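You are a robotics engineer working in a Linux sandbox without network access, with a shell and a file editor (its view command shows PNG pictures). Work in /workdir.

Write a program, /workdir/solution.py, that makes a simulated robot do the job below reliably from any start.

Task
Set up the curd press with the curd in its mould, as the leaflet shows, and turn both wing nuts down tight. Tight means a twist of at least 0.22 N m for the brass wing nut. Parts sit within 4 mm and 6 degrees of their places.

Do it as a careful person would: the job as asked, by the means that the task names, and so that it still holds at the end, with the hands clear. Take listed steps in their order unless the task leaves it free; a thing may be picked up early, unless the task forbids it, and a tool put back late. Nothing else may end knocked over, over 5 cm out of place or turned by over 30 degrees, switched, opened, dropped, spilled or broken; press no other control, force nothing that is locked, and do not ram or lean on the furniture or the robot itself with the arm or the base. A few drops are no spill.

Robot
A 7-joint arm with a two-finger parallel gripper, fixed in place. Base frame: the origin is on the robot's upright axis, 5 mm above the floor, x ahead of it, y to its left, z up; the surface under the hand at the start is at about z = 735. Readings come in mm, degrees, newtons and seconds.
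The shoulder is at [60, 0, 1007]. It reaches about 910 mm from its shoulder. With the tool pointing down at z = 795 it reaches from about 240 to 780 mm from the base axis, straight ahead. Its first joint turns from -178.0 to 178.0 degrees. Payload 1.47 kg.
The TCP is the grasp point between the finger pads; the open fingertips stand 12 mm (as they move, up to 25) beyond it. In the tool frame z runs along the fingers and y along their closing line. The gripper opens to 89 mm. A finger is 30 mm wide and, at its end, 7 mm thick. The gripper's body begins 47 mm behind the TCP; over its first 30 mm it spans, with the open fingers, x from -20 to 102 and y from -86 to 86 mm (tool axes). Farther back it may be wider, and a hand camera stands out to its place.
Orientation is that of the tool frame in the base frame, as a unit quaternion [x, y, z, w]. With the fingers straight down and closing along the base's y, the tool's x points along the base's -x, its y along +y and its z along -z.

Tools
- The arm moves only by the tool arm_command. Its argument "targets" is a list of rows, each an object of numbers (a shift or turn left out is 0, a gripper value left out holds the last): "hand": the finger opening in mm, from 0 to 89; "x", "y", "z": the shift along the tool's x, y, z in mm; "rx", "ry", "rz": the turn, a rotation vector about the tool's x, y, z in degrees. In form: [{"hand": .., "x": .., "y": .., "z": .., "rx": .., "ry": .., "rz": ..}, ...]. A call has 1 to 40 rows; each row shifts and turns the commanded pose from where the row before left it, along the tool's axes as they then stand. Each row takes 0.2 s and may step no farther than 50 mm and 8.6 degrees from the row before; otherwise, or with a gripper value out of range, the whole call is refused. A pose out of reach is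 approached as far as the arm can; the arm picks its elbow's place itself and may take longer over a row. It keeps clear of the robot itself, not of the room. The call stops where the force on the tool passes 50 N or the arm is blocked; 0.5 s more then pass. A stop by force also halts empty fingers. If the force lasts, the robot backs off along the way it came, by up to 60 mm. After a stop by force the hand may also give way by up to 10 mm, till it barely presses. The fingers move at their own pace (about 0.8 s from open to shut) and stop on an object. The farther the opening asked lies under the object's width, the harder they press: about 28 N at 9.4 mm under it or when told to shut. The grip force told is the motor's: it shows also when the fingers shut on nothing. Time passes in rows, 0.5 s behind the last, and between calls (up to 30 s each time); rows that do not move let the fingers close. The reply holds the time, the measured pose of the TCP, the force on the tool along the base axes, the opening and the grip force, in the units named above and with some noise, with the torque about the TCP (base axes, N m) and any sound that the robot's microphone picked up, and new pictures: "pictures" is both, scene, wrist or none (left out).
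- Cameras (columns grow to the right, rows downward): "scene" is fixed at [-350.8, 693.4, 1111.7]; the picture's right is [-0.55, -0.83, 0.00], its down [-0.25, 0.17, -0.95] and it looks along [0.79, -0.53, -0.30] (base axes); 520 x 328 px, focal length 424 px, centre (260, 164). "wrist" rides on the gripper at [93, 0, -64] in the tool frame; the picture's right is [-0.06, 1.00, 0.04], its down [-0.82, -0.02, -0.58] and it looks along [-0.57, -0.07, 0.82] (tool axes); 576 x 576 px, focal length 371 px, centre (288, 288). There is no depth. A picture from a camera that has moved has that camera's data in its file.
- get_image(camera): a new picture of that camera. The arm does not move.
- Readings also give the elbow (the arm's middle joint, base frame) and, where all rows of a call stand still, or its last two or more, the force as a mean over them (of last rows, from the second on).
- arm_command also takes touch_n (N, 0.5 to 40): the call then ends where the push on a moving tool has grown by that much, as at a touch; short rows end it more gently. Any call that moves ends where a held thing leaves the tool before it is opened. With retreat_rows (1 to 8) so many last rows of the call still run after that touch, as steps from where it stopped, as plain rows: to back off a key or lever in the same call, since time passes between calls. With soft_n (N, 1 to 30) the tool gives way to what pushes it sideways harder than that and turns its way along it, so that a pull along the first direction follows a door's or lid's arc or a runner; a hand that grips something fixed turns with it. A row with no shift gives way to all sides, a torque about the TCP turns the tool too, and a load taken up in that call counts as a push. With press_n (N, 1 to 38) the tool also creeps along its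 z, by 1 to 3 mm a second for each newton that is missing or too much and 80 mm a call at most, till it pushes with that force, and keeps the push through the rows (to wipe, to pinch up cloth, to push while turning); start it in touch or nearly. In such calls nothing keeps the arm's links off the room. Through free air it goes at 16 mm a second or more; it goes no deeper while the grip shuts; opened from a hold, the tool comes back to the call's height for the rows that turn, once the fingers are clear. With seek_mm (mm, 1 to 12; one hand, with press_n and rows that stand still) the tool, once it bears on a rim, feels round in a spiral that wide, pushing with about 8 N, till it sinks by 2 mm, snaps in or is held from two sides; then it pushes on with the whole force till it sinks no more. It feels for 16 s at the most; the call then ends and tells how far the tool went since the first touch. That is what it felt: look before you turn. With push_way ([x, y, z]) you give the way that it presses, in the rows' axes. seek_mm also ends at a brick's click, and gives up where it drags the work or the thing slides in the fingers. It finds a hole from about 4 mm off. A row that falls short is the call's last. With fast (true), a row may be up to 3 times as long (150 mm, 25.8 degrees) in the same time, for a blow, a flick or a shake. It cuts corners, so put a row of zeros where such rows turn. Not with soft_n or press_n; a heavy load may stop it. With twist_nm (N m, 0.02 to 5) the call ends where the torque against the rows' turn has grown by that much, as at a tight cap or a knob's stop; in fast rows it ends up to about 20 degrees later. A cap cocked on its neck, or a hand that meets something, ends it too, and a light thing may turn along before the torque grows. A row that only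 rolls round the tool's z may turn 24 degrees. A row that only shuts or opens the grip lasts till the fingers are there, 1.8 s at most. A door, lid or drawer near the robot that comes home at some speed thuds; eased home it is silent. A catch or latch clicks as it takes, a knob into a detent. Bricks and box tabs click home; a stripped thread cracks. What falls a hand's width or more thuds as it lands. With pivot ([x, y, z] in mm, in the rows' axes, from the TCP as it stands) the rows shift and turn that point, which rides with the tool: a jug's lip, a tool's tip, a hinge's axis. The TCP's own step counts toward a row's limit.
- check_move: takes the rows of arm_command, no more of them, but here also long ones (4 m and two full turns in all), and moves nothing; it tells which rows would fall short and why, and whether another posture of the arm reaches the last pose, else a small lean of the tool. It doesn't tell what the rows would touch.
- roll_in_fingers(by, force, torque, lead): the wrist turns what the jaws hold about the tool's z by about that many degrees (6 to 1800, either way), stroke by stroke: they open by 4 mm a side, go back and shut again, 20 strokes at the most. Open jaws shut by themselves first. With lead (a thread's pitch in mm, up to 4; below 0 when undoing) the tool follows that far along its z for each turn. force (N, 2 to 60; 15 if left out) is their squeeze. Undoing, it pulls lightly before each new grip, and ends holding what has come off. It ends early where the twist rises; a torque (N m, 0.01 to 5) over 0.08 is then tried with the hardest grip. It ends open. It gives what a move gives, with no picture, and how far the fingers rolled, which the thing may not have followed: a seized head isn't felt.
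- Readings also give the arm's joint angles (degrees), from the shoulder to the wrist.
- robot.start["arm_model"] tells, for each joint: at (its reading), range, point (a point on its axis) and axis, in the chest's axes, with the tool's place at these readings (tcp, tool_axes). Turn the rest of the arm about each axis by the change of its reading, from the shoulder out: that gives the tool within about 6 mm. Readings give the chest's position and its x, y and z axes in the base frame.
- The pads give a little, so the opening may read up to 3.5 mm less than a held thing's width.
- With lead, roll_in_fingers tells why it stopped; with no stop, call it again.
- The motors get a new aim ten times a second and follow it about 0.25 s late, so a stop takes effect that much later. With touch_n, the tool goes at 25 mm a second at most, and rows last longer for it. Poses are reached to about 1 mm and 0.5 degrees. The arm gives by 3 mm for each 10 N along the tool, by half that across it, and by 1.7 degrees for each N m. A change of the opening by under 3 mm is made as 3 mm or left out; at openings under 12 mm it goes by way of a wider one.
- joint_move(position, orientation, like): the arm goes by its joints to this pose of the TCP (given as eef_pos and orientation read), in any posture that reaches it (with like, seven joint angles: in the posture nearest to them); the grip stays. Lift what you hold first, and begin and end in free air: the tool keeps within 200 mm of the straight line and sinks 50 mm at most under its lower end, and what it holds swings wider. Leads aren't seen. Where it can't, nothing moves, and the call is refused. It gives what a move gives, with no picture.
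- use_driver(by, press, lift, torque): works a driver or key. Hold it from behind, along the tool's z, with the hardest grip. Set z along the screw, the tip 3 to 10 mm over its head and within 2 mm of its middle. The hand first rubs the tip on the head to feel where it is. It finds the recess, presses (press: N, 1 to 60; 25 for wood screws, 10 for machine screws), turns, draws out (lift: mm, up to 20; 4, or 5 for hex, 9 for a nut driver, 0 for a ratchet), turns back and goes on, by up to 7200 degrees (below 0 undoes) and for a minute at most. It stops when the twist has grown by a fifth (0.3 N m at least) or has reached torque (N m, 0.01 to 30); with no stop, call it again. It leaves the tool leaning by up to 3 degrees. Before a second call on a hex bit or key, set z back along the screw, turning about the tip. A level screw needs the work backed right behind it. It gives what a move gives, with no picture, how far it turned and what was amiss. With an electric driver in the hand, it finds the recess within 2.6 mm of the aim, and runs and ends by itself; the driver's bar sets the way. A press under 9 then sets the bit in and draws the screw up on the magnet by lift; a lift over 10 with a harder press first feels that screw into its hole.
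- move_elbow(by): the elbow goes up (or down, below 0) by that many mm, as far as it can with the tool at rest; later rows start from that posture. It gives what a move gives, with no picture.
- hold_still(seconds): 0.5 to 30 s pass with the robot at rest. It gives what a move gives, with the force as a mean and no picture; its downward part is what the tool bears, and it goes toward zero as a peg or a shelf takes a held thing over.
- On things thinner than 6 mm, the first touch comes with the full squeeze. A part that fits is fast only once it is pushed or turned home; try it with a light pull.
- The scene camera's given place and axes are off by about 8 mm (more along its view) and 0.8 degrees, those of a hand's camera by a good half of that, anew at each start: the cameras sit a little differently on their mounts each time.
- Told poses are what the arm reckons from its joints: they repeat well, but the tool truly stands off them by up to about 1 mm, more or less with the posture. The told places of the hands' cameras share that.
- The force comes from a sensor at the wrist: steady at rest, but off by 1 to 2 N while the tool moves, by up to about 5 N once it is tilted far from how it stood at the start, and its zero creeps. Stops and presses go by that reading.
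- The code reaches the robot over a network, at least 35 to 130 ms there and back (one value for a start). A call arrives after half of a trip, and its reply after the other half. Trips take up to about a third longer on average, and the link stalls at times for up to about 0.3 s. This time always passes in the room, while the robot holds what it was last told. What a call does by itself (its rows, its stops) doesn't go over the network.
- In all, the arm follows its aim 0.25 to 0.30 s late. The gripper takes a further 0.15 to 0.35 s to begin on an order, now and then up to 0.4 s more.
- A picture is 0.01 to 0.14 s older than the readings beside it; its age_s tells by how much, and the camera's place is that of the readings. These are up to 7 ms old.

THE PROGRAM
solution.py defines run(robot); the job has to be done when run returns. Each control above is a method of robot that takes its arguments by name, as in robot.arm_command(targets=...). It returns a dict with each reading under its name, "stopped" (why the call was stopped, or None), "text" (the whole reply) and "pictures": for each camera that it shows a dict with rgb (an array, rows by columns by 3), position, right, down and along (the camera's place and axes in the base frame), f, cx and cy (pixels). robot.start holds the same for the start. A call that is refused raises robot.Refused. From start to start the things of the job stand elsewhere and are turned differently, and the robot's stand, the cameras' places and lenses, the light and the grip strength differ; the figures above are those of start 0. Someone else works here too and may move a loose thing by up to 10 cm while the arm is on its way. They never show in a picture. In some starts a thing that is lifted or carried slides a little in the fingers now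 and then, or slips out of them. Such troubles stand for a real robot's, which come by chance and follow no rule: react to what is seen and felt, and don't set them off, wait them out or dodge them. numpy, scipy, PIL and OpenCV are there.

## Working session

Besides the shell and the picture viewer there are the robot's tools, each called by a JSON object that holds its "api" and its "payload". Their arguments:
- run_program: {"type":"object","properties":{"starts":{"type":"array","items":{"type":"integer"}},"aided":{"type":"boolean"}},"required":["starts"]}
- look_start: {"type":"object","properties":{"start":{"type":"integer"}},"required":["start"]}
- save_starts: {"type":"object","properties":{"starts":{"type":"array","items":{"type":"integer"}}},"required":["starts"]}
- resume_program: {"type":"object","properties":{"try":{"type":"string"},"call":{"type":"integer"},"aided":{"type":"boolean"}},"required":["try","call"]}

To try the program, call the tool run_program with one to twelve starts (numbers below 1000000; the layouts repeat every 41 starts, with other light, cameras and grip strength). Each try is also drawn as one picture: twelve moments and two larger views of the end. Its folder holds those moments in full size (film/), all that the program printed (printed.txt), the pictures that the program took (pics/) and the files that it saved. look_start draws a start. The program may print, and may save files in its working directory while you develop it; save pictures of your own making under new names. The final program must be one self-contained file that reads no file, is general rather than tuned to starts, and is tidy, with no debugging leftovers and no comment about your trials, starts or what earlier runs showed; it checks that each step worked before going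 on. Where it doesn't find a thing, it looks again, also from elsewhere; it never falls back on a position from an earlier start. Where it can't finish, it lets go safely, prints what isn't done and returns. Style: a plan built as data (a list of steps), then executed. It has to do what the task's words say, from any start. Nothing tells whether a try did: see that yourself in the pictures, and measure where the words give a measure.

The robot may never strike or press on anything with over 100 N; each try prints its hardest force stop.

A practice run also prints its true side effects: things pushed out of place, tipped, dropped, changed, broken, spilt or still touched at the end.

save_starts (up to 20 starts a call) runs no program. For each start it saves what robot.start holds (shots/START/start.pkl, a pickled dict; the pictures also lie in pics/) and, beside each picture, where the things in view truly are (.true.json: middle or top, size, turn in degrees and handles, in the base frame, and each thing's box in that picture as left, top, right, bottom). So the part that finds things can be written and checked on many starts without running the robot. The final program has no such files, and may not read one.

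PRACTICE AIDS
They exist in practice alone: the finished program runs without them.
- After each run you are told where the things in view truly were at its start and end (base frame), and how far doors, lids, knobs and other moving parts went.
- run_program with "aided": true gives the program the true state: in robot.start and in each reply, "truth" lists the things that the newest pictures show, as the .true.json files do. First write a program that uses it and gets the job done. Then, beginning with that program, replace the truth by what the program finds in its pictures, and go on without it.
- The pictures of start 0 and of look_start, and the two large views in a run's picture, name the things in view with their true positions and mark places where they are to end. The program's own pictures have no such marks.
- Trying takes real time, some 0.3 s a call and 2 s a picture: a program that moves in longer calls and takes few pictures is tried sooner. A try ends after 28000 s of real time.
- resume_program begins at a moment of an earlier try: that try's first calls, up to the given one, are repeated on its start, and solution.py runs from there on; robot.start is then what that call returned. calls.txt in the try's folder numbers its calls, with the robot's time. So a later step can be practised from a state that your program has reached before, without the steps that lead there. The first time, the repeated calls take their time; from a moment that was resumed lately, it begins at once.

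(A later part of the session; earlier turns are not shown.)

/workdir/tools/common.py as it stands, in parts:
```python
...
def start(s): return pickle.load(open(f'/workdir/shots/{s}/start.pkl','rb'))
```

View /workdir/pics/sc0.jpg

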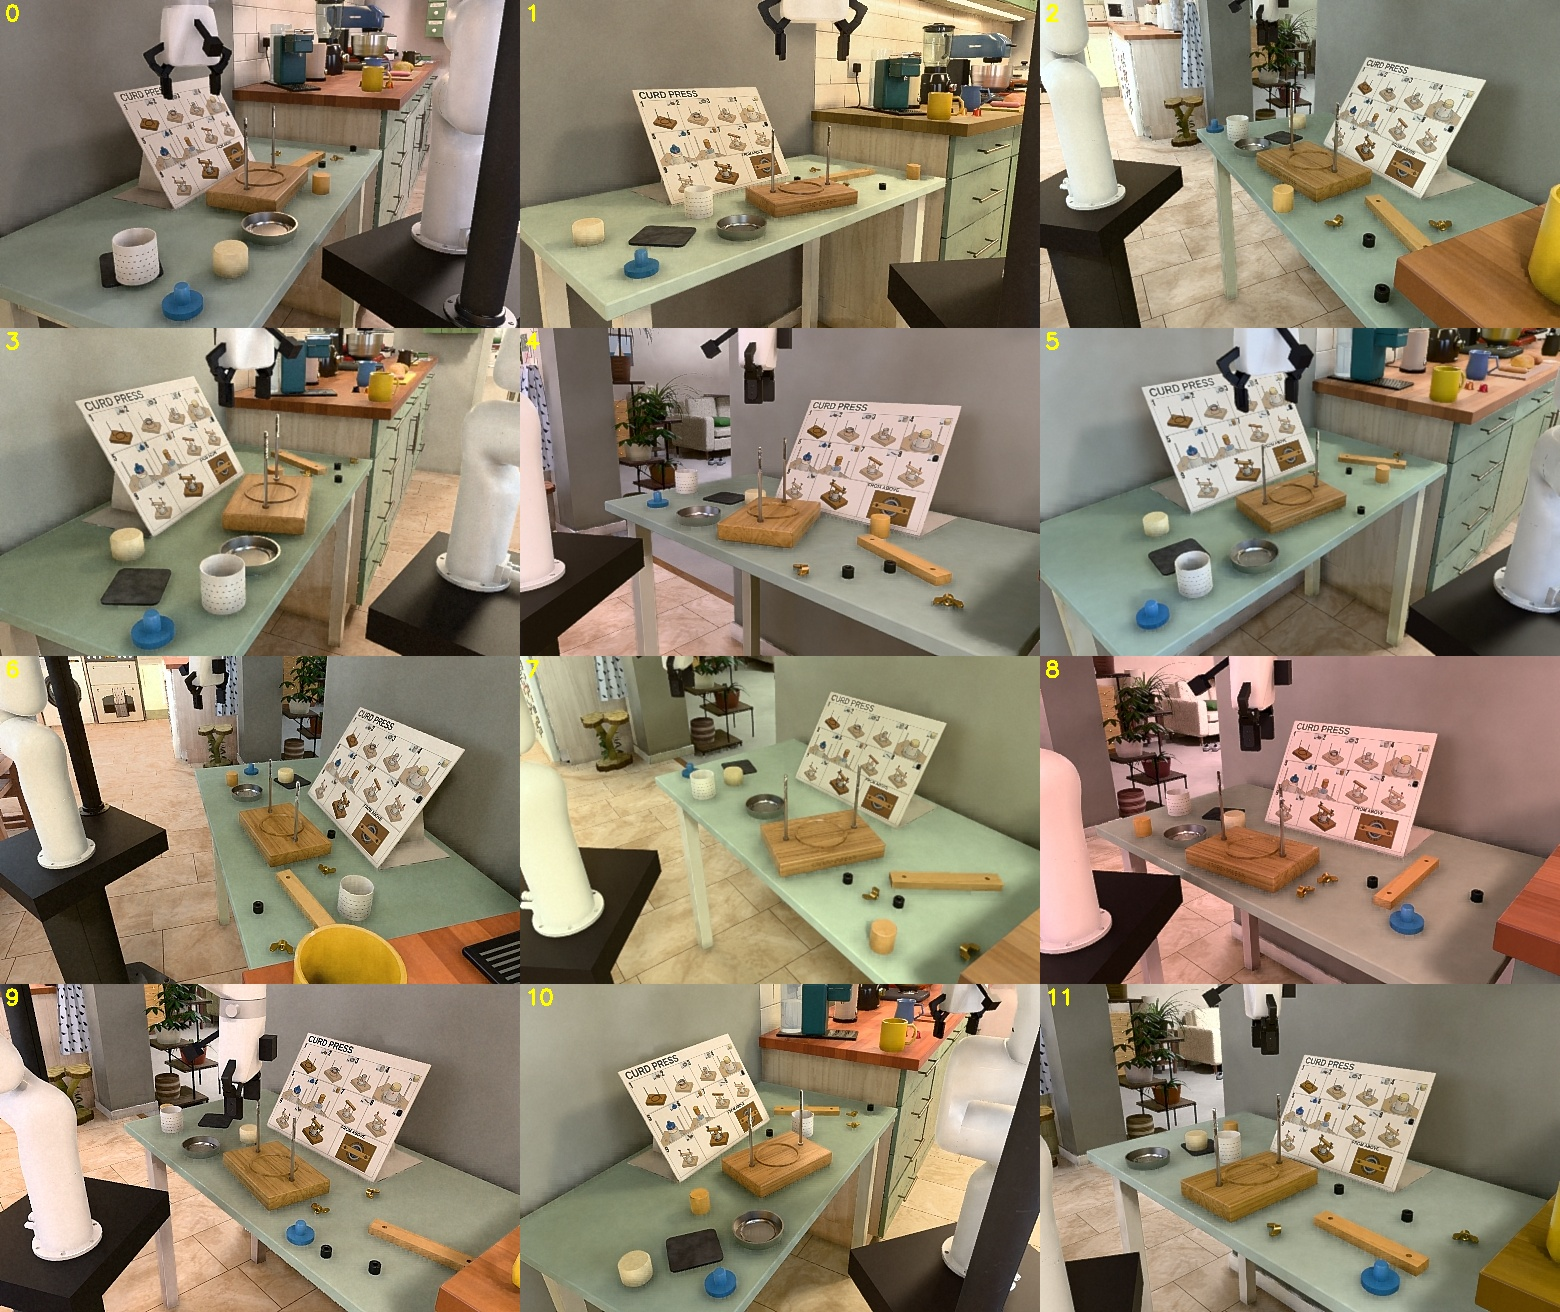

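View /workdir/pics/lay1.png

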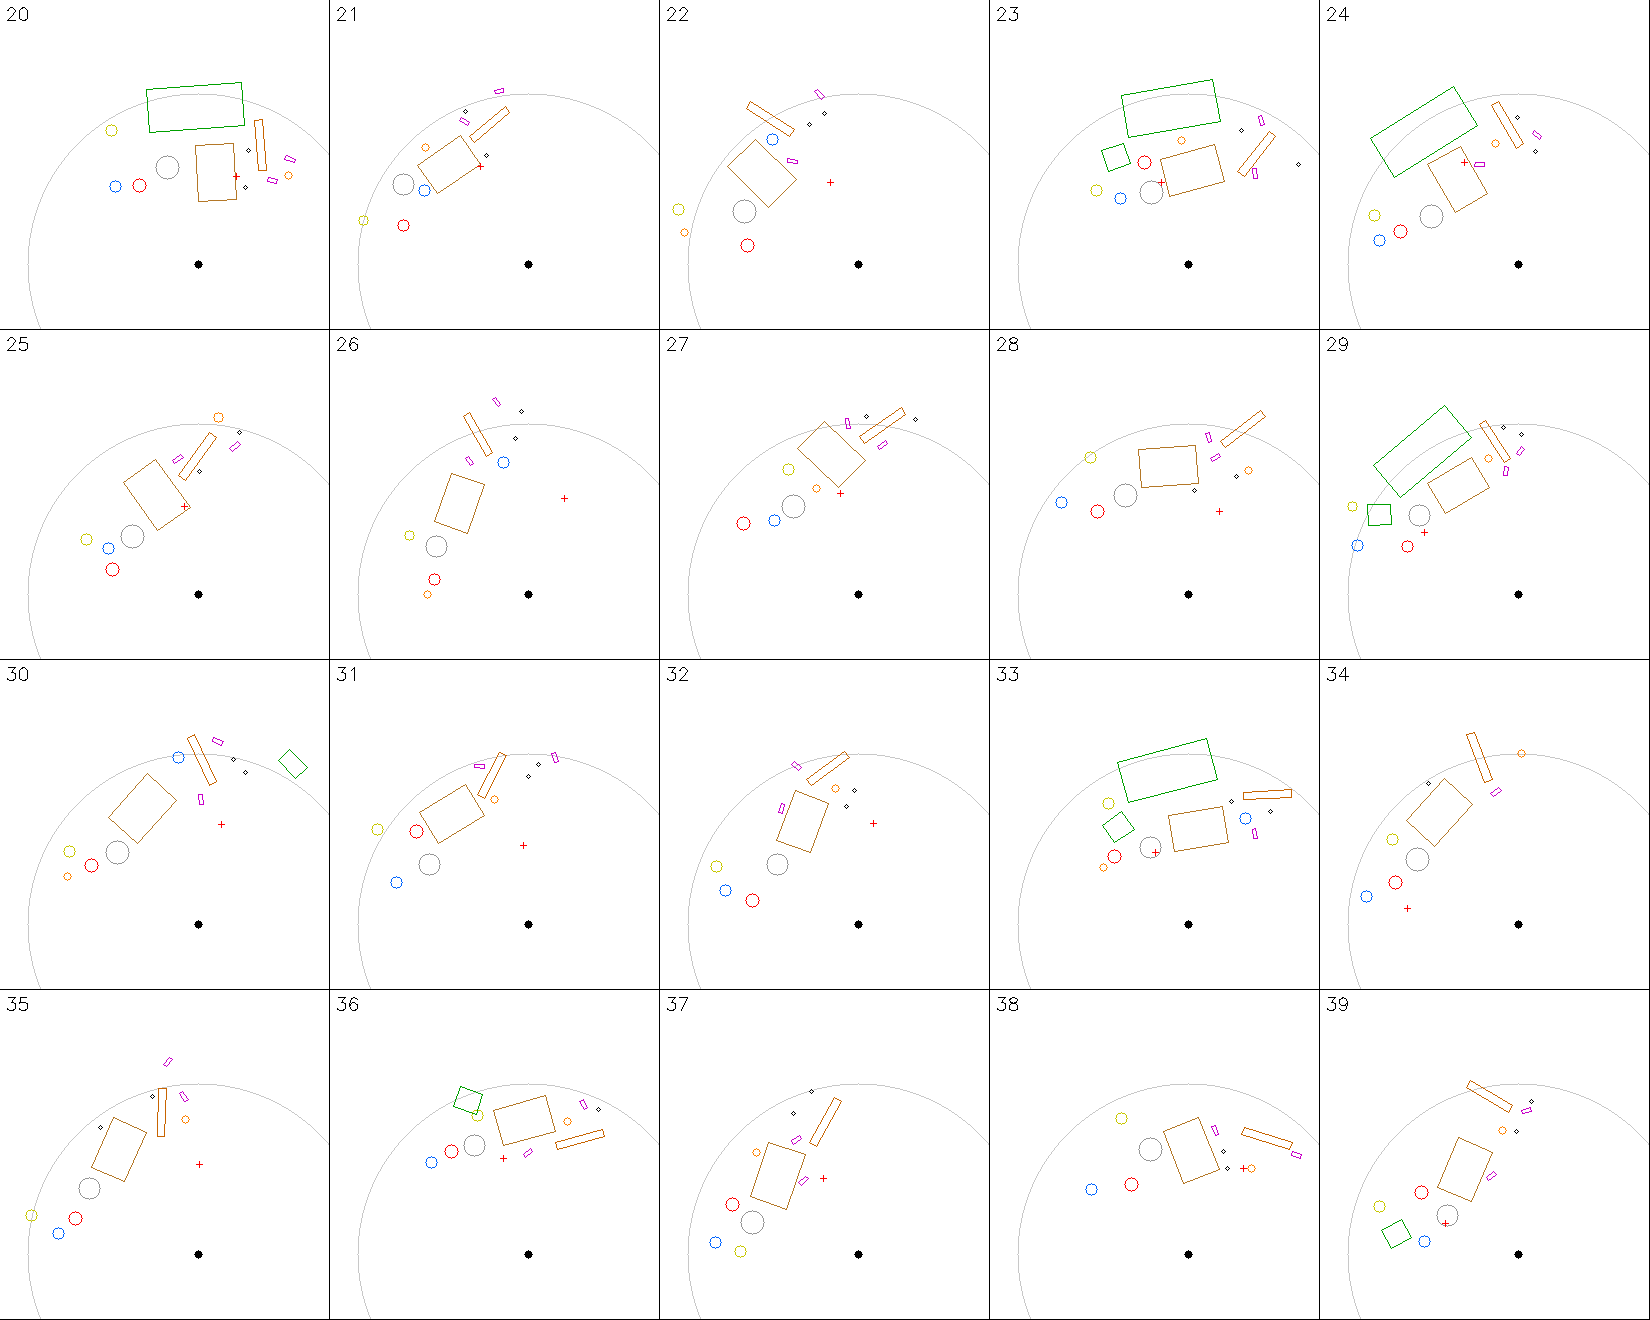

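```bash
cd /workdir; mkdir -p dev; cat > dev/lib0.py <<'E'
import numpy as np, cv2, pickle, json
from scipy.spatial.transform import Rotation as Rot

def tool_R(heading, lean=0.0, lean_to=None):
    """Fingers down, camera looking towards `heading`; fingertips leaned by `lean` towards `lean_to`."""
    R = Rot.from_euler('z', heading, degrees=True).as_matrix() @ np.diag([-1., 1., -1.])
    a = np.radians(heading if lean_to is None else lean_to)
    return Rot.from_rotvec(np.radians(lean) * np.array([np.sin(a), -np.cos(a), 0])).as_matrix() @ R

class Arm:
    def __init__(s, robot):
        s.r = robot; s.take(robot.start); s.sync()
    def take(s, r):
        s.last = r
        s.p = np.array(r['eef_pos'], float); s.R = Rot.from_quat(r['orientation']).as_matrix()
        return r
    def sync(s): s.cp, s.cR = s.p.copy(), s.R.copy()
    def rows(s, p, R, step=45., turn=8.):
        rv = Rot.from_matrix(s.cR.T @ R).as_rotvec()
        n = max(1, int(np.ceil(max(np.linalg.norm(p - s.cp) / step, np.degrees(np.linalg.norm(rv)) / turn))))
        out = []
        for i in range(n):
            Ri = s.cR @ Rot.from_rotvec(rv * i / n).as_matrix()
            d = Ri.T @ (p - s.cp) / n; w = np.degrees(rv) / n
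            out.append(dict(zip(('x', 'y', 'z', 'rx', 'ry', 'rz'), map(float, (*d, *w)))))
        s.cp, s.cR = np.array(p, float), R.copy()
        return out
    def go(s, p=None, R=None, hand=None, step=45., turn=8., still=0, sync=False, **kw):
        if sync: s.sync()
        p = s.cp if p is None else np.array(p, float); R = s.cR if R is None else R
        rows = s.rows(p, R, step, turn) + [{'x': 0.}] * still
        if hand is not None: rows[0]['hand'] = float(hand)
        while rows:
            k = dict(kw)
            if len(rows) > 40: k.pop('pictures', None)
            r = s.take(s.r.arm_command(targets=rows[:40], **k)); rows = rows[40:]
            if r['stopped']: break
        print('go', np.round(p, 1), 'err', np.round(s.p - p, 1), np.round(np.degrees(Rot.from_matrix(s.R @ R.T).as_rotvec()), 1), 'F', r['force'], 'T', r['wrist_torque'], 'gap', r['finger_gap'], r['finger_force'], r['stopped'], r['joint angles'], 't', r['time'])
        if r['stopped']: s.sync()
        return r
    def look(s, target, dist, R, off=(0, 0)):
        """camera aimed at target"""
        d = np.array([-0.57, -0.07, 0.82]) + off[0] * np.array([-0.06, 1, 0.04]) + off[1] * np.array([-0.82, -0.02, -0.58]); d /= np.linalg.norm(d)
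        p = np.array(target) - R @ (np.array([93, 0, -64.]) + dist * d)
        return s.go(p, R, pictures='wrist')
E
cat > dev/e1.py <<'E'
def run(robot):
    a = Arm(robot)
    T = robot.start['truth']
    print(T)
    g = lambda n, i=0: np.array([t for t in T if n in t['name']][i]['centre'], float)
    L = g('leaflet')
    u = np.array([np.cos(np.radians(-59)), np.sin(np.radians(-59)), 0]); n = np.array([np.cos(np.radians(31)), np.sin(np.radians(31)), 0])
    a.go(a.p + [0, 0, 40])
    r = a.look(L, 380, tool_R(31, 32), (0, -0.25)); print(r['text']); print(r.keys()); print(r['truth'])
    for du in (-100, 100):
        for dv in (70, -50):
            a.look(L + du * u + dv * (0.5 * n + [0, 0, 0.85]), 230 if dv > 0 else 270, tool_R(31, 25 if dv > 0 else 15), (0, -0.2))
    a.go([450, 200, 1050], tool_R(31))
    for nm, i, d in (('dish', 0, 200), ('round curd', 0, 200), ('mould', 0, 210), ('follower', 0, 200), (None, 0, 0), ('pusher', 0, 200), ('bar', 0, 230), ('wing', 1, 170), ('spacer', 0, 170)):
        if nm is None:
            a.go([300, 300, 1020], tool_R(45)); a.go([380, 0, 1020], tool_R(0)); continue
        c = g(nm, i); h = np.degrees(np.arctan2(c[1], c[0]))
        if nm=='pusher': h=-30
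        a.look(c, d, tool_R(h), (0, -0.1))
        if nm == 'wing':
            for dh in (-45, -90, 45, 90):
                a.look(c, d, tool_R(h + dh), (0, -0.1))
        if nm == 'pusher': a.go([420,-130,850])
    print(robot.check_move(targets=[{'x': -400}]))
E
cat dev/lib0.py dev/e1.py > solution.py
```

```text
(no output)
```

{"api": "run_program", "payload": {"starts": [0], "aided": true}}

```text
start 0: the program ran to its end; ended at 45 s after 23 calls; force stops 0; side effects: none; picture: runs/005_start0/film.png
truly, at the start (base frame, mm): curd press base middle [465.0, 148.0, 836.0], turned -56.0 degrees; steel drip dish middle [274.0, 255.0, 746.0], turned -45.0 degrees; white mould middle [264.0, 520.0, 774.0], turned -77.0 degrees; round curd middle [199.0, 385.0, 756.0], turned 13.0 degrees; blue follower disc middle [147.0, 494.0, 754.0], turned -144.0 degrees; wooden pusher block middle [388.0, 22.0, 758.0], turned -149.0 degrees; pressure bar middle [580.0, -82.0, 744.0], turned 114.0 degrees; black spacer middle [613.0, -316.0, 744.0], turned 164.0 degrees; black spacer middle [539.0, -115.0, 744.0], turned 30.0 degrees; brass wing nut middle [715.0, -78.0, 743.0], turned 116.0 degrees; brass wing nut middle [562.0, -192.0, 743.0], turned -107.0 degrees; small slate board middle [304.0, 520.0, 738.0], turned -11.0 degrees; leaflet middle [663.0, 240.0, 862.0], turned -59.0 degrees
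truly, at the end (base frame, mm): curd press base middle [465.0, 148.0, 836.0], turned -56.0 degrees; steel drip dish middle [274.0, 255.0, 746.0], turned -45.0 degrees; white mould middle [264.0, 520.0, 774.0], turned -77.0 degrees; round curd middle [199.0, 385.0, 756.0], turned 13.0 degrees; blue follower disc middle [147.0, 494.0, 754.0], turned -144.0 degrees; wooden pusher block middle [388.0, 22.0, 758.0], turned -149.0 degrees; pressure bar middle [580.0, -82.0, 744.0], turned 114.0 degrees; black spacer middle [613.0, -316.0, 744.0], turned 164.0 degrees; black spacer middle [539.0, -115.0, 744.0], turned 30.0 degrees; brass wing nut middle [562.0, -192.0, 743.0], turned -107.0 degrees; yellow mug middle [718.0, -527.0, 948.0], turned -170.0 degrees
0.8, 46.7, -93.5] t 35.3
go [ 566.5 -177.   827.3] err [-1.3 -0.8 -1.3] [-0.1  0.1 -5.9] F [0.1, -0.2, 0.5] T [0.04, 0.02, -0.02] gap 88.8 0.1 None [-80.8, 90.8, 99.9, 105.6, -88.2, 99.8, -175.4] t 40.2
go [ 554.6 -178.3  827.3] err [11.2 -1.1 -1.3] [ -0.2   0.  -50.9] F [0.3, -0.1, 0.3] T [0.01, 0.05, 0.0] gap 88.8 0.0 None [-80.7, 90.7, 99.9, 105.3, -88.1, 99.8, -175.6] t 41.9
go [ 627.7 -310.7  828.3] err [-118.9   -8.5   -1.1] [  0.1  -0.1 -51.3] F [0.7, -0.1, 0.0] T [0.01, 0.11, -0.01] gap 88.8 0.1 None [-94.4, 90.9, 100.2, 101.9, -88.8, 100.1, -94.0] t 45.1
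{'stopped': None, 'text': 'would fall short: row 1 (row 1: the arm is stretched; short by 189.0 mm and 0.0 degrees; no clear posture reaches the last pose from here)', 'would fall short': 'row 1 (row 1: the arm is stretched; short by 189.0 mm and 0.0 degrees; no clear posture reaches the last pose from here)', 'truth': [{'name': 'curd press base', 'centre': [465.0, 148.0, 836.0], 'size': [250.0, 170.0, 203.0], 'yaw': -56.0, 'tilt': 0, 'foot_top_z': [735.0, 938.0]}, {'name': 'steel drip dish', 'centre': [274.0, 255.0, 746.0], 'size': [110.0, 110.0, 22.0], 'yaw': -45.0, 'tilt': 0, 'foot_top_z': [735.0, 757.0]}, {'name': 'white mould', 'centre': [264.0, 520.0, 774.0], 'size': [67.0, 67.0, 66.0], 'yaw': -77.0, 'tilt': 0, 'foot_top_z': [741.0, 807.0]}, {'name': 'round curd', 'centre': [199.0, 385.0, 756.0], 'size': [58.0, 58.0, 42.0], 'yaw': 13.0, 'tilt': 0, 'foot_top_z': [735.0, 777.0]}, {'name': 'blue follower disc', 'centre': [147.0, 494.0, 754.0], 'size': [59.0, 59.0, 38.0], 'yaw': -144.0, 'tilt': 0, 'foot_top_z': [735.0, 773.0]}, {'name': 'wooden pusher block', 'centre': [388.0, 22.0, 758.0], 'size': [43.0, 43.0, 46.0], 'yaw': -149.0, 'tilt': 0, 'foot_top_z': [735.0, 781.0]}, {'name': 'pressure bar', 'centre': [580.0, -82.0, 744.0], 'size': [224.0, 36.0, 18.0], 'yaw': 114.0, 'tilt': 0, 'foot_top_z': [735.0, 753.0]}, {'name': 'black spacer', 'centre': [613.0, -316.0, 744.0], 'size': [22.0, 22.0, 18.0], 'yaw': 164.0, 'tilt': 0, 'foot_top_z': [735.0, 753.0]}, {'name': 'black spacer', 'centre': [539.0, -115.0, 744.0], 'size': [22.0, 22.0, 18.0], 'yaw': 30.0, 'tilt': 0, 'foot_top_z': [735.0, 753.0]}, {'name': 'brass wing nut', 'centre': [562.0, -192.0, 743.0], 'size': [44.0, 17.0, 23.0], 'yaw': -107.0, 'tilt': 90, 'foot_top_z': [735.0, 752.0]}, {'name': 'yellow mug', 'centre':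 [718.0, -527.0, 948.0], 'size': [115.0, 74.0, 86.0], 'yaw': -170.0, 'tilt': 0, 'foot_top_z': [905.0, 991.0]}], 'pictures': {}}
```

```bash
cd /workdir; ls runs/005_start0 runs/005_start0/pics | head -80; grep -v "^\[{\|^{" runs/005_start0/printed.txt | cut -c1-250; cat runs/005_start0/calls.txt | cut -c1-200 | head -8
cat > tools/sheet.py <<'E'
import sys,cv2,numpy as np,glob
# sheet.py out cols scale files...
out,cols,sc=sys.argv[1],int(sys.argv[2]),float(sys.argv[3]); fs=sys.argv[4:]
ims=[]
for f in fs:
    im=cv2.imread(f)
    if 'wrist' in f: im=im[::-1,::-1].copy()
    im=cv2.resize(im,None,fx=sc,fy=sc,interpolation=cv2.INTER_AREA if sc<1 else cv2.INTER_CUBIC)
    cv2.putText(im,f.split('/')[-1][:12],(4,16),0,0.5,(0,255,255),1); ims.append(im)
H=max(i.shape[0] for i in ims);W=max(i.shape[1] for i in ims)
ims=[np.pad(i,((0,H-i.shape[0]),(0,W-i.shape[1]),(0,0))) for i in ims]
while len(ims)%cols: ims.append(np.zeros_like(ims[0]))
cv2.imwrite(out,np.vstack([np.hstack(ims[i:i+cols]) for i in range(0,len(ims),cols)]),[cv2.IMWRITE_JPEG_QUALITY,92])
E
python3 tools/sheet.py pics/a.jpg 3 1 $(ls runs/005_start0/pics/*wrist.png | sed -n 2,7p)
```

```text
runs/005_start0:
calls.txt
film
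film.png
pics
printed.txt
solution.py

runs/005_start0/pics:
000_scene.json
000_scene.png
000_wrist.json
000_wrist.png
002_wrist.json
002_wrist.png
003_wrist.json
003_wrist.png
004_wrist.json
004_wrist.png
006_wrist.json
006_wrist.png
007_wrist.json
007_wrist.png
009_wrist.json
009_wrist.png
011_wrist.json
011_wrist.png
012_wrist.json
012_wrist.png
013_wrist.json
013_wrist.png
017_wrist.json
017_wrist.png
020_wrist.json
020_wrist.png
021_wrist.json
021_wrist.png
023_wrist.json
023_wrist.png
024_wrist.json
024_wrist.png
025_wrist.json
025_wrist.png
027_wrist.json
027_wrist.png
028_wrist.json
028_wrist.png
go [ 396.2  348.3 1048.1] err [ 0.2 -0.1  0. ] [0. 0. 0.] F [0.0, -0.1, -0.1] T [0.02, 0.0, -0.01] gap 88.8 0.0 None [42.9, 0.9, 3.1, 102.6, -0.1, 76.5, -134.0] t 0.8
go [ 488.7  163.2 1086.7] err [-0.  -0.1 -1.1] [-0.1  0.1 -0. ] F [0.7, -0.5, 0.6] T [0.06, 0.13, 0.05] gap 88.8 0.0 None [58.8, -32.6, -34.1, 134.4, -20.9, 42.5, -175.3] t 2.6
time: 2.6
eef_pos: [488.7, 163.1, 1085.6]
orientation: [-0.257, 0.927, 0.073, 0.265]
force: [0.7, -0.5, 0.6]
wrist_torque: [0.06, 0.13, 0.05]
finger_gap: 88.8
finger_force: 0.0
joint angles: [58.8, -32.6, -34.1, 134.4, -20.9, 42.5, -175.3]
elbow: [22.1, -118.9, 1277.1]
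joints allow a turn about the tool's z of: [360.0, -30.0]
chest position: [0.1, -0.1, 1007.1]
chest axes: [[1.0, 0.0, -0.0001], [0.0, 1.0, 0.0], [0.0001, 0.0, 1.0]]
dict_keys(['stopped', 'text', 'time', 'eef_pos', 'orientation', 'force', 'wrist_torque', 'finger_gap', 'finger_force', 'joint angles', 'elbow', "joints allow a turn about the tool's z of", 'chest position', 'chest axes', 'truth', 'pictures'])
go [ 582.   325.3 1055. ] err [ 0.4 -0.6 -0.3] [ 0.   0.1 -0.2] F [0.5, 0.1, 0.7] T [-0.04, 0.1, 0.0] gap 88.8 0.0 None [150.8, -19.8, -110.1, 100.7, -27.4, 49.2, -161.5] t 4.8
go [528.7 296.3 992.8] err [ 0.4 -0.1  0.1] [ 0.1 -0.1 -0.3] F [0.4, -0.1, 0.7] T [0.01, 0.09, 0.01] gap 88.8 0.0 None [139.3, -21.9, -98.5, 110.5, -29.4, 53.7, -158.4] t 5.8
go [ 685.1  153.9 1055. ] err [ 0.2 -1.  -0.6] [ 0.   0.1 -0.1] F [0.5, 0.3, 0.7] T [-0.06, 0.11, -0.01] gap 88.8 0.0 None [133.0, -41.5, -98.2, 90.1, -44.1, 59.7, -173.1] t 7.8
go [631.7 124.9 992.8] err [-0.4 -0.6  0.1] [ 0.2 -0.1 -0.2] F [0.5, -0.2, 0.6] T [0.01, 0.1, 0.01] gap 88.8 0.1 None [124.8, -42.6, -94.1, 101.0, -45.8, 64.2, -170.7] t 9.0
go [ 450.  200. 1050.] err [ 0.3 -0.6  0. ] [ 0.  -0.5 -0. ] F [0.6, -0.5, -0.2] T [0.08, 0.07, 0.0] gap 88.8 0.0 None [112.5, -32.8, -67.3, 110.7, -30.5, 83.9, -158.6] t 10.6
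go [261.9 262.2 856.4] err [-0.3  0.1 -1. ] [-0.3  0.   0.1] F [0.2, -0.3, 0.1] T [0.05, 0.03, 0.0] gap 88.8 0.0 None [114.4, -33.6, -62.7, 151.6, -38.5, 52.6, -140.9] t 12.7
go [185.2 387.7 866.4] err [ 0.9  0.5 -0.2] [-0.1 -0.2  0. ] F [0.4, -0.4, 0.3] T [0.06, 0.06, -0.02] gap 88.8 0.1 None [151.9, -15.9, -78.8, 137.8, -21.6, 47.5, -154.2] t 14.1
go [247.4 518.6 893.1] err [ 0.9  0.6 -0. ] [-0.2  0.   0. ] F [-0.3, -0.5, 0.5] T [0.07, -0.04, 0.0] gap 88.8 0.0 None [44.4, 22.3, 29.1, 103.5, -12.6, 57.6, -164.5] t 17.5
go [132.9 494.1 864.4] err [ 0.9  0.  -0. ] [ 0.1 -0.2 -0.4] F [0.2, 0.1, -0.6] T [-0.01, 0.02, 0.0] gap 88.8 0.1 None [47.6, 15.5, 35.7, 118.8, -12.1, 49.0, -162.9] t 18.8
go [ 300.  300. 1020.] err [ 0.7  0.3 -0.5] [ 0.1 -0.1  0. ] F [0.0, -0.2, 0.2] T [0.04, 0.0, -0.01] gap 88.8 0.1 None [44.6, -18.3, 5.8, 126.8, 2.0, 71.2, -175.5] t 21.6
go [ 380.    0. 1020.] err [-0.3 -0.3 -1. ] [ 0.5  0.2 -0.3] F [-0.2, -0.2, 0.5] T [0.02, -0.02, -0.01] gap 88.8 0.0 None [21.7, -32.8, -17.6, 136.7, -9.3, 75.2, -170.5] t 23.6
go [391.3  35.7 868.4] err [-0.1  0.2 -0.5] [ 0.   0.  -0.3] F [0.2, 0.1, 0.1] T [0.0, 0.02, -0.01] gap 88.8 0.0 None [18.9, -18.3, -13.0, 152.8, -5.7, 45.2, -139.2] t 25.9
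go [ 420. -130.  850.] err [-0.6  1.  -0.5] [ 0.   0.  -0.3] F [0.2, 0.2, 0.0] T [-0.04, 0.02, -0.01] gap 88.8 0.1 None [10.3, -6.7, -30.2, 144.8, -5.2, 41.1, -165.7] t 28.1
go [563.9 -64.  880.6] err [-0.7 -0.5 -0.8] [ 0.2 -0.1 -0.1] F [0.5, -0.5, 0.1] T [0.07, 0.08, 0.0] gap 88.8 0.1 None [-24.3, 13.3, 17.9, 116.2, -5.0, 51.1, -175.6] t 30.4
go [ 575.7 -184.6  827.3] err [-0.6 -0.6 -0.8] [ 0.2  0.1 -0.1] F [-0.1, -0.3, 0.4] T [0.04, -0.02, -0.01] gap 88.8 0.0 None [-32.4, 25.2, 13.8, 108.6, -7.7, 47.2, -175.6] t 31.7
go [ 577.  -196.5  827.3] err [-0.8 -0.3 -0.6] [ 0.2 -0.1 -0.2] F [-0.1, 0.3, 0.6] T [-0.04, -0.02, -0.01] gap 88.8 0.1 None [-26.5, 25.4, 6.2, 107.6, -3.3, 47.2, -134.7] t 33.5
go [ 569.4 -205.7  827.3] err [-0.2 -0.7 -1.1] [-0.  -0.2 -0.3] F [0.4, -0.2, 0.4] T [0.03, 0.06, -0.01] gap 88.8 0.0 None [-20.7, 24.8, -1.5, 108.5, 0.8, 46.7, -93.5] t 35.3
go [ 566.5 -177.   827.3] err [-1.3 -0.8 -1.3] [-0.1  0.1 -5.9] F [0.1, -0.2, 0.5] T [0.04, 0.02, -0.02] gap 88.8 0.1 None [-80.8, 90.8, 99.9, 105.6, -88.2, 99.8, -175.4] t 40.2
go [ 554.6 -178.3  827.3] err [11.2 -1.1 -1.3] [ -0.2   0.  -50.9] F [0.3, -0.1, 0.3] T [0.01, 0.05, 0.0] gap 88.8 0.0 None [-80.7, 90.7, 99.9, 105.3, -88.1, 99.8, -175.6] t 41.9
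go [ 627.7 -310.7  828.3] err [-118.9   -8.5   -1.1] [  0.1  -0.1 -51.3] F [0.7, -0.1, 0.0] T [0.01, 0.11, -0.01] gap 88.8 0.1 None [-94.4, 90.9, 100.2, 101.9, -88.8, 100.1, -94.0] t 45.1
1 0.8 s arm_command
2 2.6 s arm_command
3 4.8 s arm_command
4 5.8 s arm_command
5 7.8 s arm_command
6 9.0 s arm_command
7 10.6 s arm_command
8 12.7 s arm_command
```

View /workdir/pics/a.jpg

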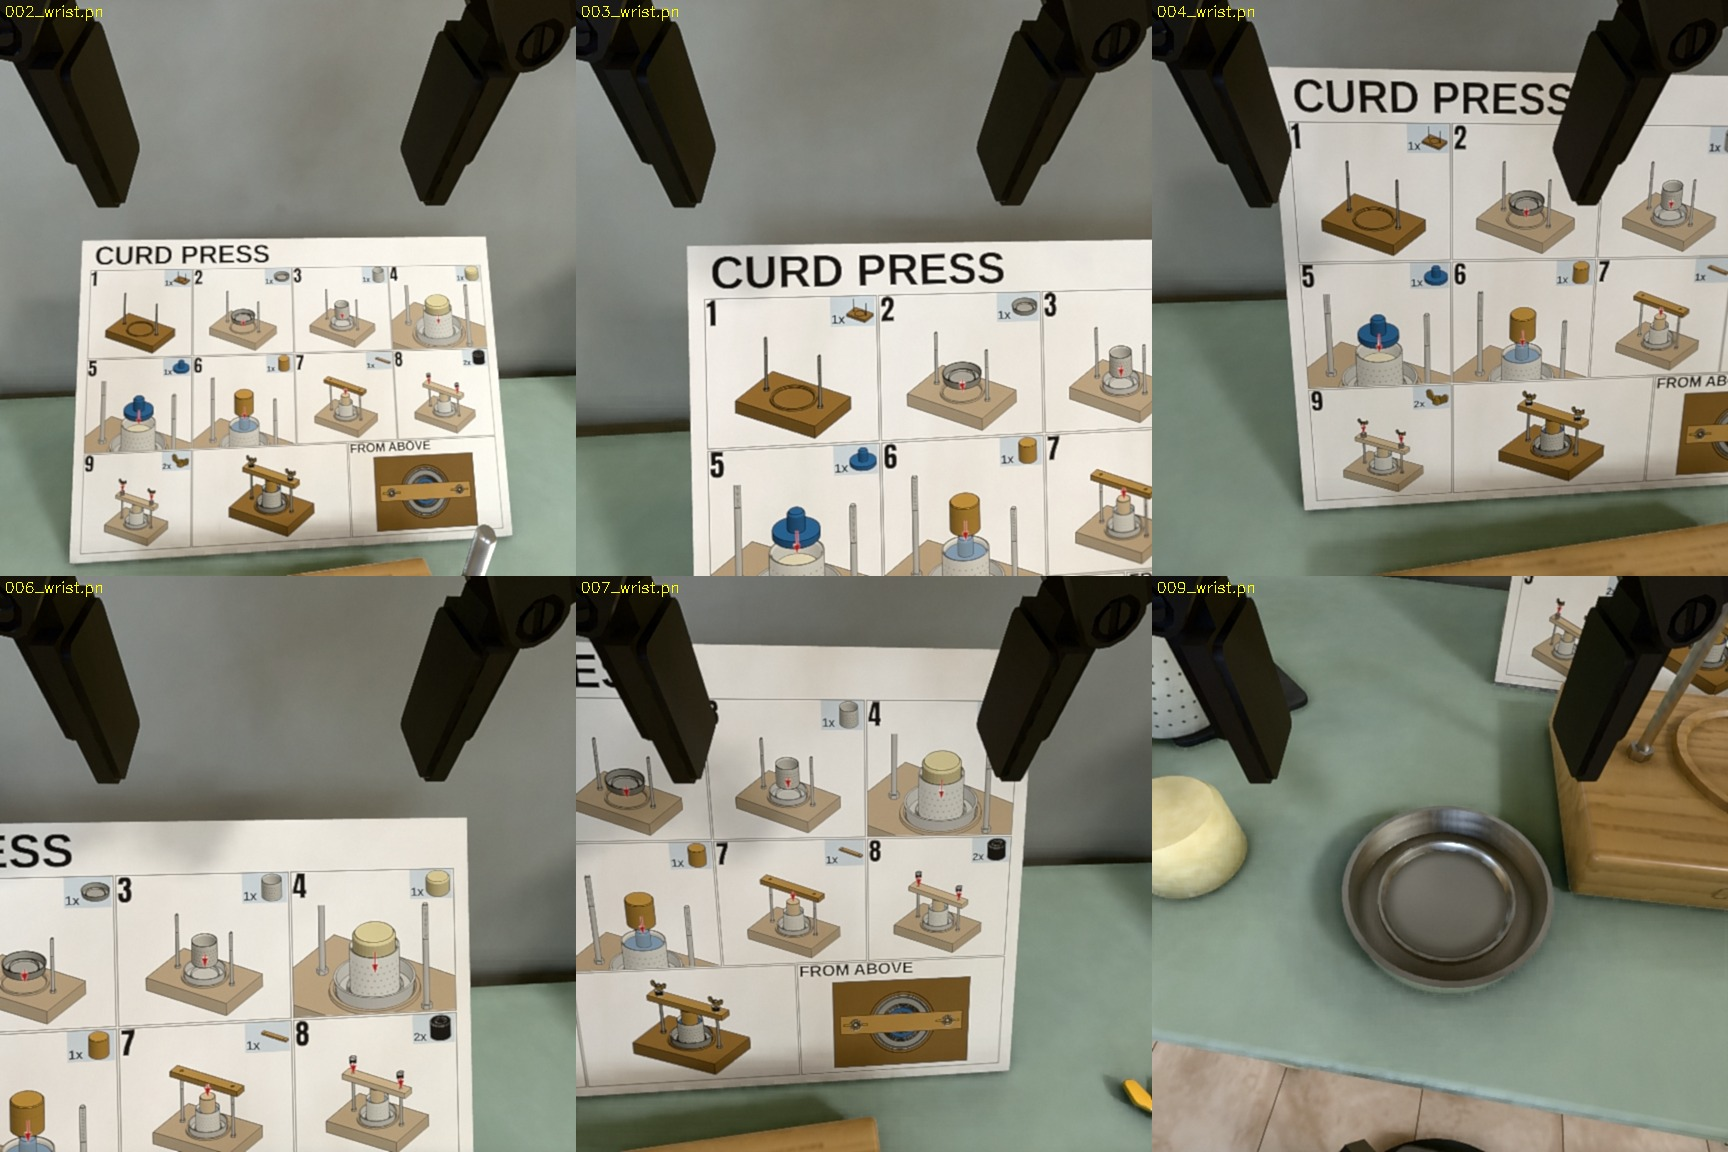

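```bash
cd /workdir; python3 tools/sheet.py pics/a.jpg 3 1 $(ls runs/005_start0/pics/*wrist.png | sed -n 8,13p)
python3 - <<'E'
import cv2,numpy as np,glob
fs=sorted(glob.glob('runs/005_start0/pics/*wrist.png'))[12:]
ims=[cv2.resize(cv2.imread(f)[::-1,::-1][245:405,208:368],None,fx=3,fy=3,interpolation=cv2.INTER_CUBIC) for f in fs[:4]]
im=cv2.imread('runs/005_start0/pics/004_wrist.png')[::-1,::-1]
ims.append(cv2.resize(im[385:481,350:446],None,fx=5,fy=5,interpolation=cv2.INTER_CUBIC))
ims.append(cv2.resize(cv2.imread(fs[-1])[::-1,::-1],(480,480)))
cv2.imwrite('pics/b.jpg',np.vstack([np.hstack(ims[:3]),np.hstack(ims[3:])]))
E
```

```text
(no output)
```

View /workdir/pics/a.jpg

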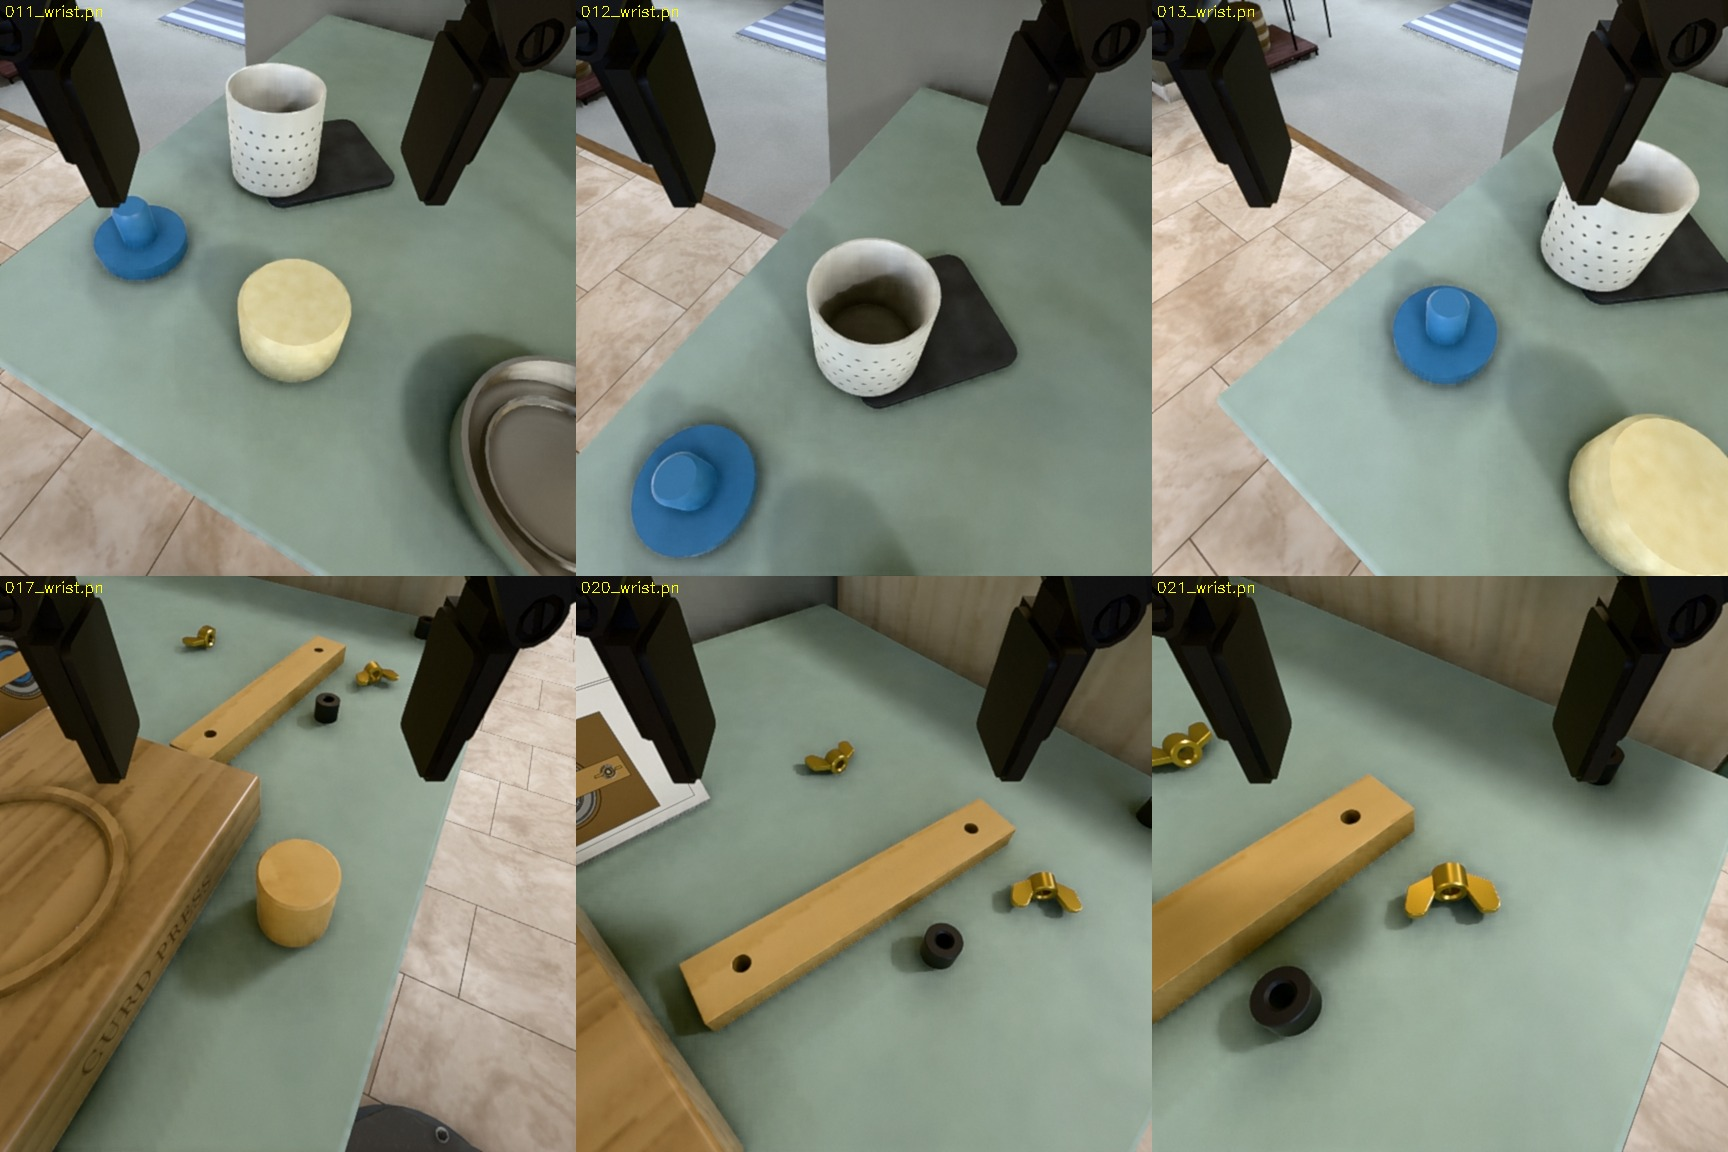

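View /workdir/pics/b.jpg

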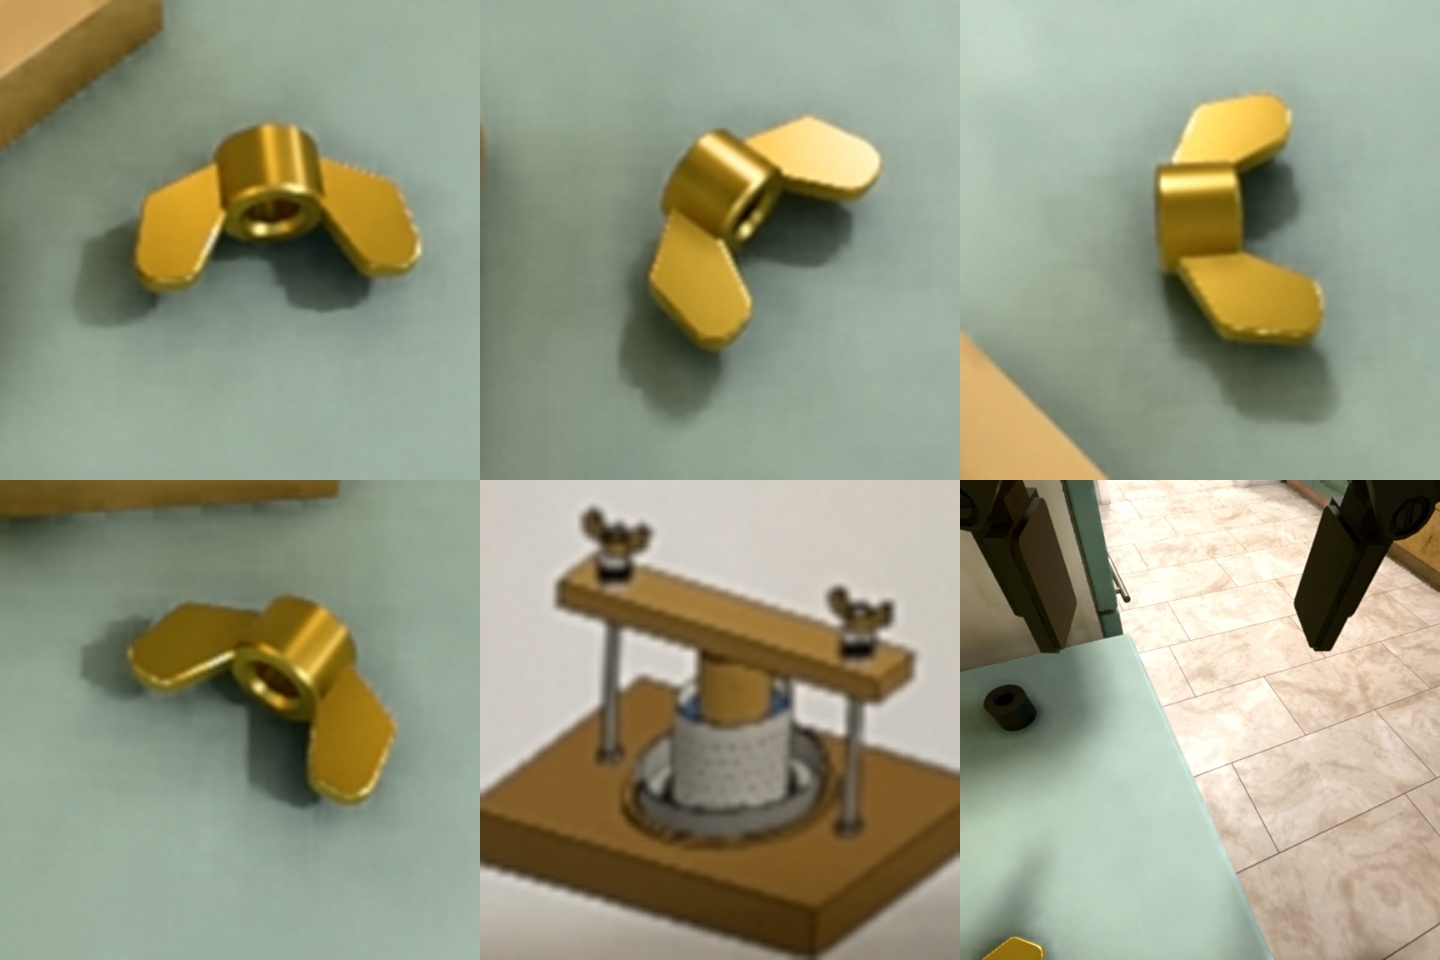

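```bash
cd /workdir; cat runs/005_start0/pics/002_wrist.json; echo
cat > tools/calib0.py <<'E'
import sys,glob,json,cv2,numpy as np,itertools
from scipy.spatial.transform import Rotation as Rot
from scipy.optimize import least_squares
fs=sorted(glob.glob(sys.argv[1]+'/pics/*wrist.png'))
V=[]
sift=cv2.SIFT_create(contrastThreshold=0.02)
for f in fs:
    j=json.load(open(f[:-3]+'json')); im=cv2.imread(f,0)
    R=Rot.from_matrix(np.array([j['right'],j['down'],j['along']]).T).as_matrix()
    k,d=sift.detectAndCompute(im,None)
    V.append(dict(p=np.array(j['position']),R=R,f=j['f'],k=np.array([a.pt for a in k]),d=d))
M=[]
bf=cv2.BFMatcher()
for i,j in itertools.combinations(range(len(V)),2):
    m=[a for a,b in bf.knnMatch(V[i]['d'],V[j]['d'],k=2) if a.distance<0.7*b.distance]
    for a in m: M.append((i,j,*V[i]['k'][a.queryIdx],*V[j]['k'][a.trainIdx]))
M=np.array(M); P=np.array([v['p'] for v in V]); RR=np.array([v['R'] for v in V]); f=V[0]['f']
def res(x,M):
    dR=Rot.from_rotvec(np.radians(x[3:6])).as_matrix(); o=[];d=[]
    for c in (0,1):
        i=M[:,c].astype(int); uv=(M[:,2+2*c:4+2*c]-287.75-x[8:10])/(f+x[6]); r2=(uv**2).sum(1,keepdims=True); uv=uv*(1+x[7]*r2)
        r=np.c_[uv,np.ones(len(uv))]; r/=np.linalg.norm(r,axis=1,keepdims=True)
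        d.append(np.einsum('nij,nj->ni',RR[i],r@dR.T)); o.append(P[i]+RR[i]@x[:3])
    b=o[1]-o[0]
    e=(np.cross(d[0],d[1])*b).sum(1)
    return f*e/np.sqrt((np.cross(b,d[0])**2).sum(1)+(np.cross(b,d[1])**2).sum(1))
for free in (6,7,8,10):
    x=np.zeros(10)
    for th in (12,4,1.5):
        m=M[(abs(res(x,M))<th)&(np.linalg.norm(M[:,2:4]-M[:,4:6],axis=1)>3)]
        s=least_squares(lambda y:res(np.r_[y,np.zeros(10-free)],m),x[:free],loss='soft_l1',f_scale=th/5); x[:free]=s.x
    print(len(M),len(m),np.round(x,3),'med',np.median(abs(res(x,m))),np.round(np.sqrt(np.diag(np.linalg.inv(s.jac.T@s.jac)))*0.4,3))
E
python3 tools/calib0.py runs/005_start0
```

```text
{"position": [391.5, 104.8, 1091.6], "right": [-0.4511, 0.8925, -0.0055], "down": [0.3465, 0.1808, 0.9204], "along": [0.8224, 0.4133, -0.3909], "f": 371.4, "cx": 288.0, "cy": 288.0, "age_s": 0.026}
10051 2523 [ 3.04  -3.397 -4.682  0.281  0.186 -0.121  0.     0.     0.     0.   ] med 0.27775670192419366 [0.126 0.165 0.09  0.014 0.014 0.006]
10051 2525 [ 3.087 -3.293 -5.22   0.283  0.184 -0.121  0.646  0.     0.     0.   ] med 0.2774922015892091 [0.116 0.176 0.22  0.014 0.014 0.006 0.24 ]
10051 2526 [ 3.098 -3.355 -5.192  0.285  0.183 -0.121  0.667  0.     0.     0.   ] med 0.27982596083366296 [0.117 0.178 0.222 0.014 0.014 0.006 0.243 0.001]
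10051 2532 [ 2.388e+00 -1.720e+00 -5.664e+00  4.600e-02  2.600e-02 -1.210e-01
  1.209e+00  1.000e-03 -2.180e+00  1.647e+00] med 0.2429314033114967 [0.112 0.25  0.208 0.034 0.021 0.006 0.22  0.001 0.19  0.213]
```

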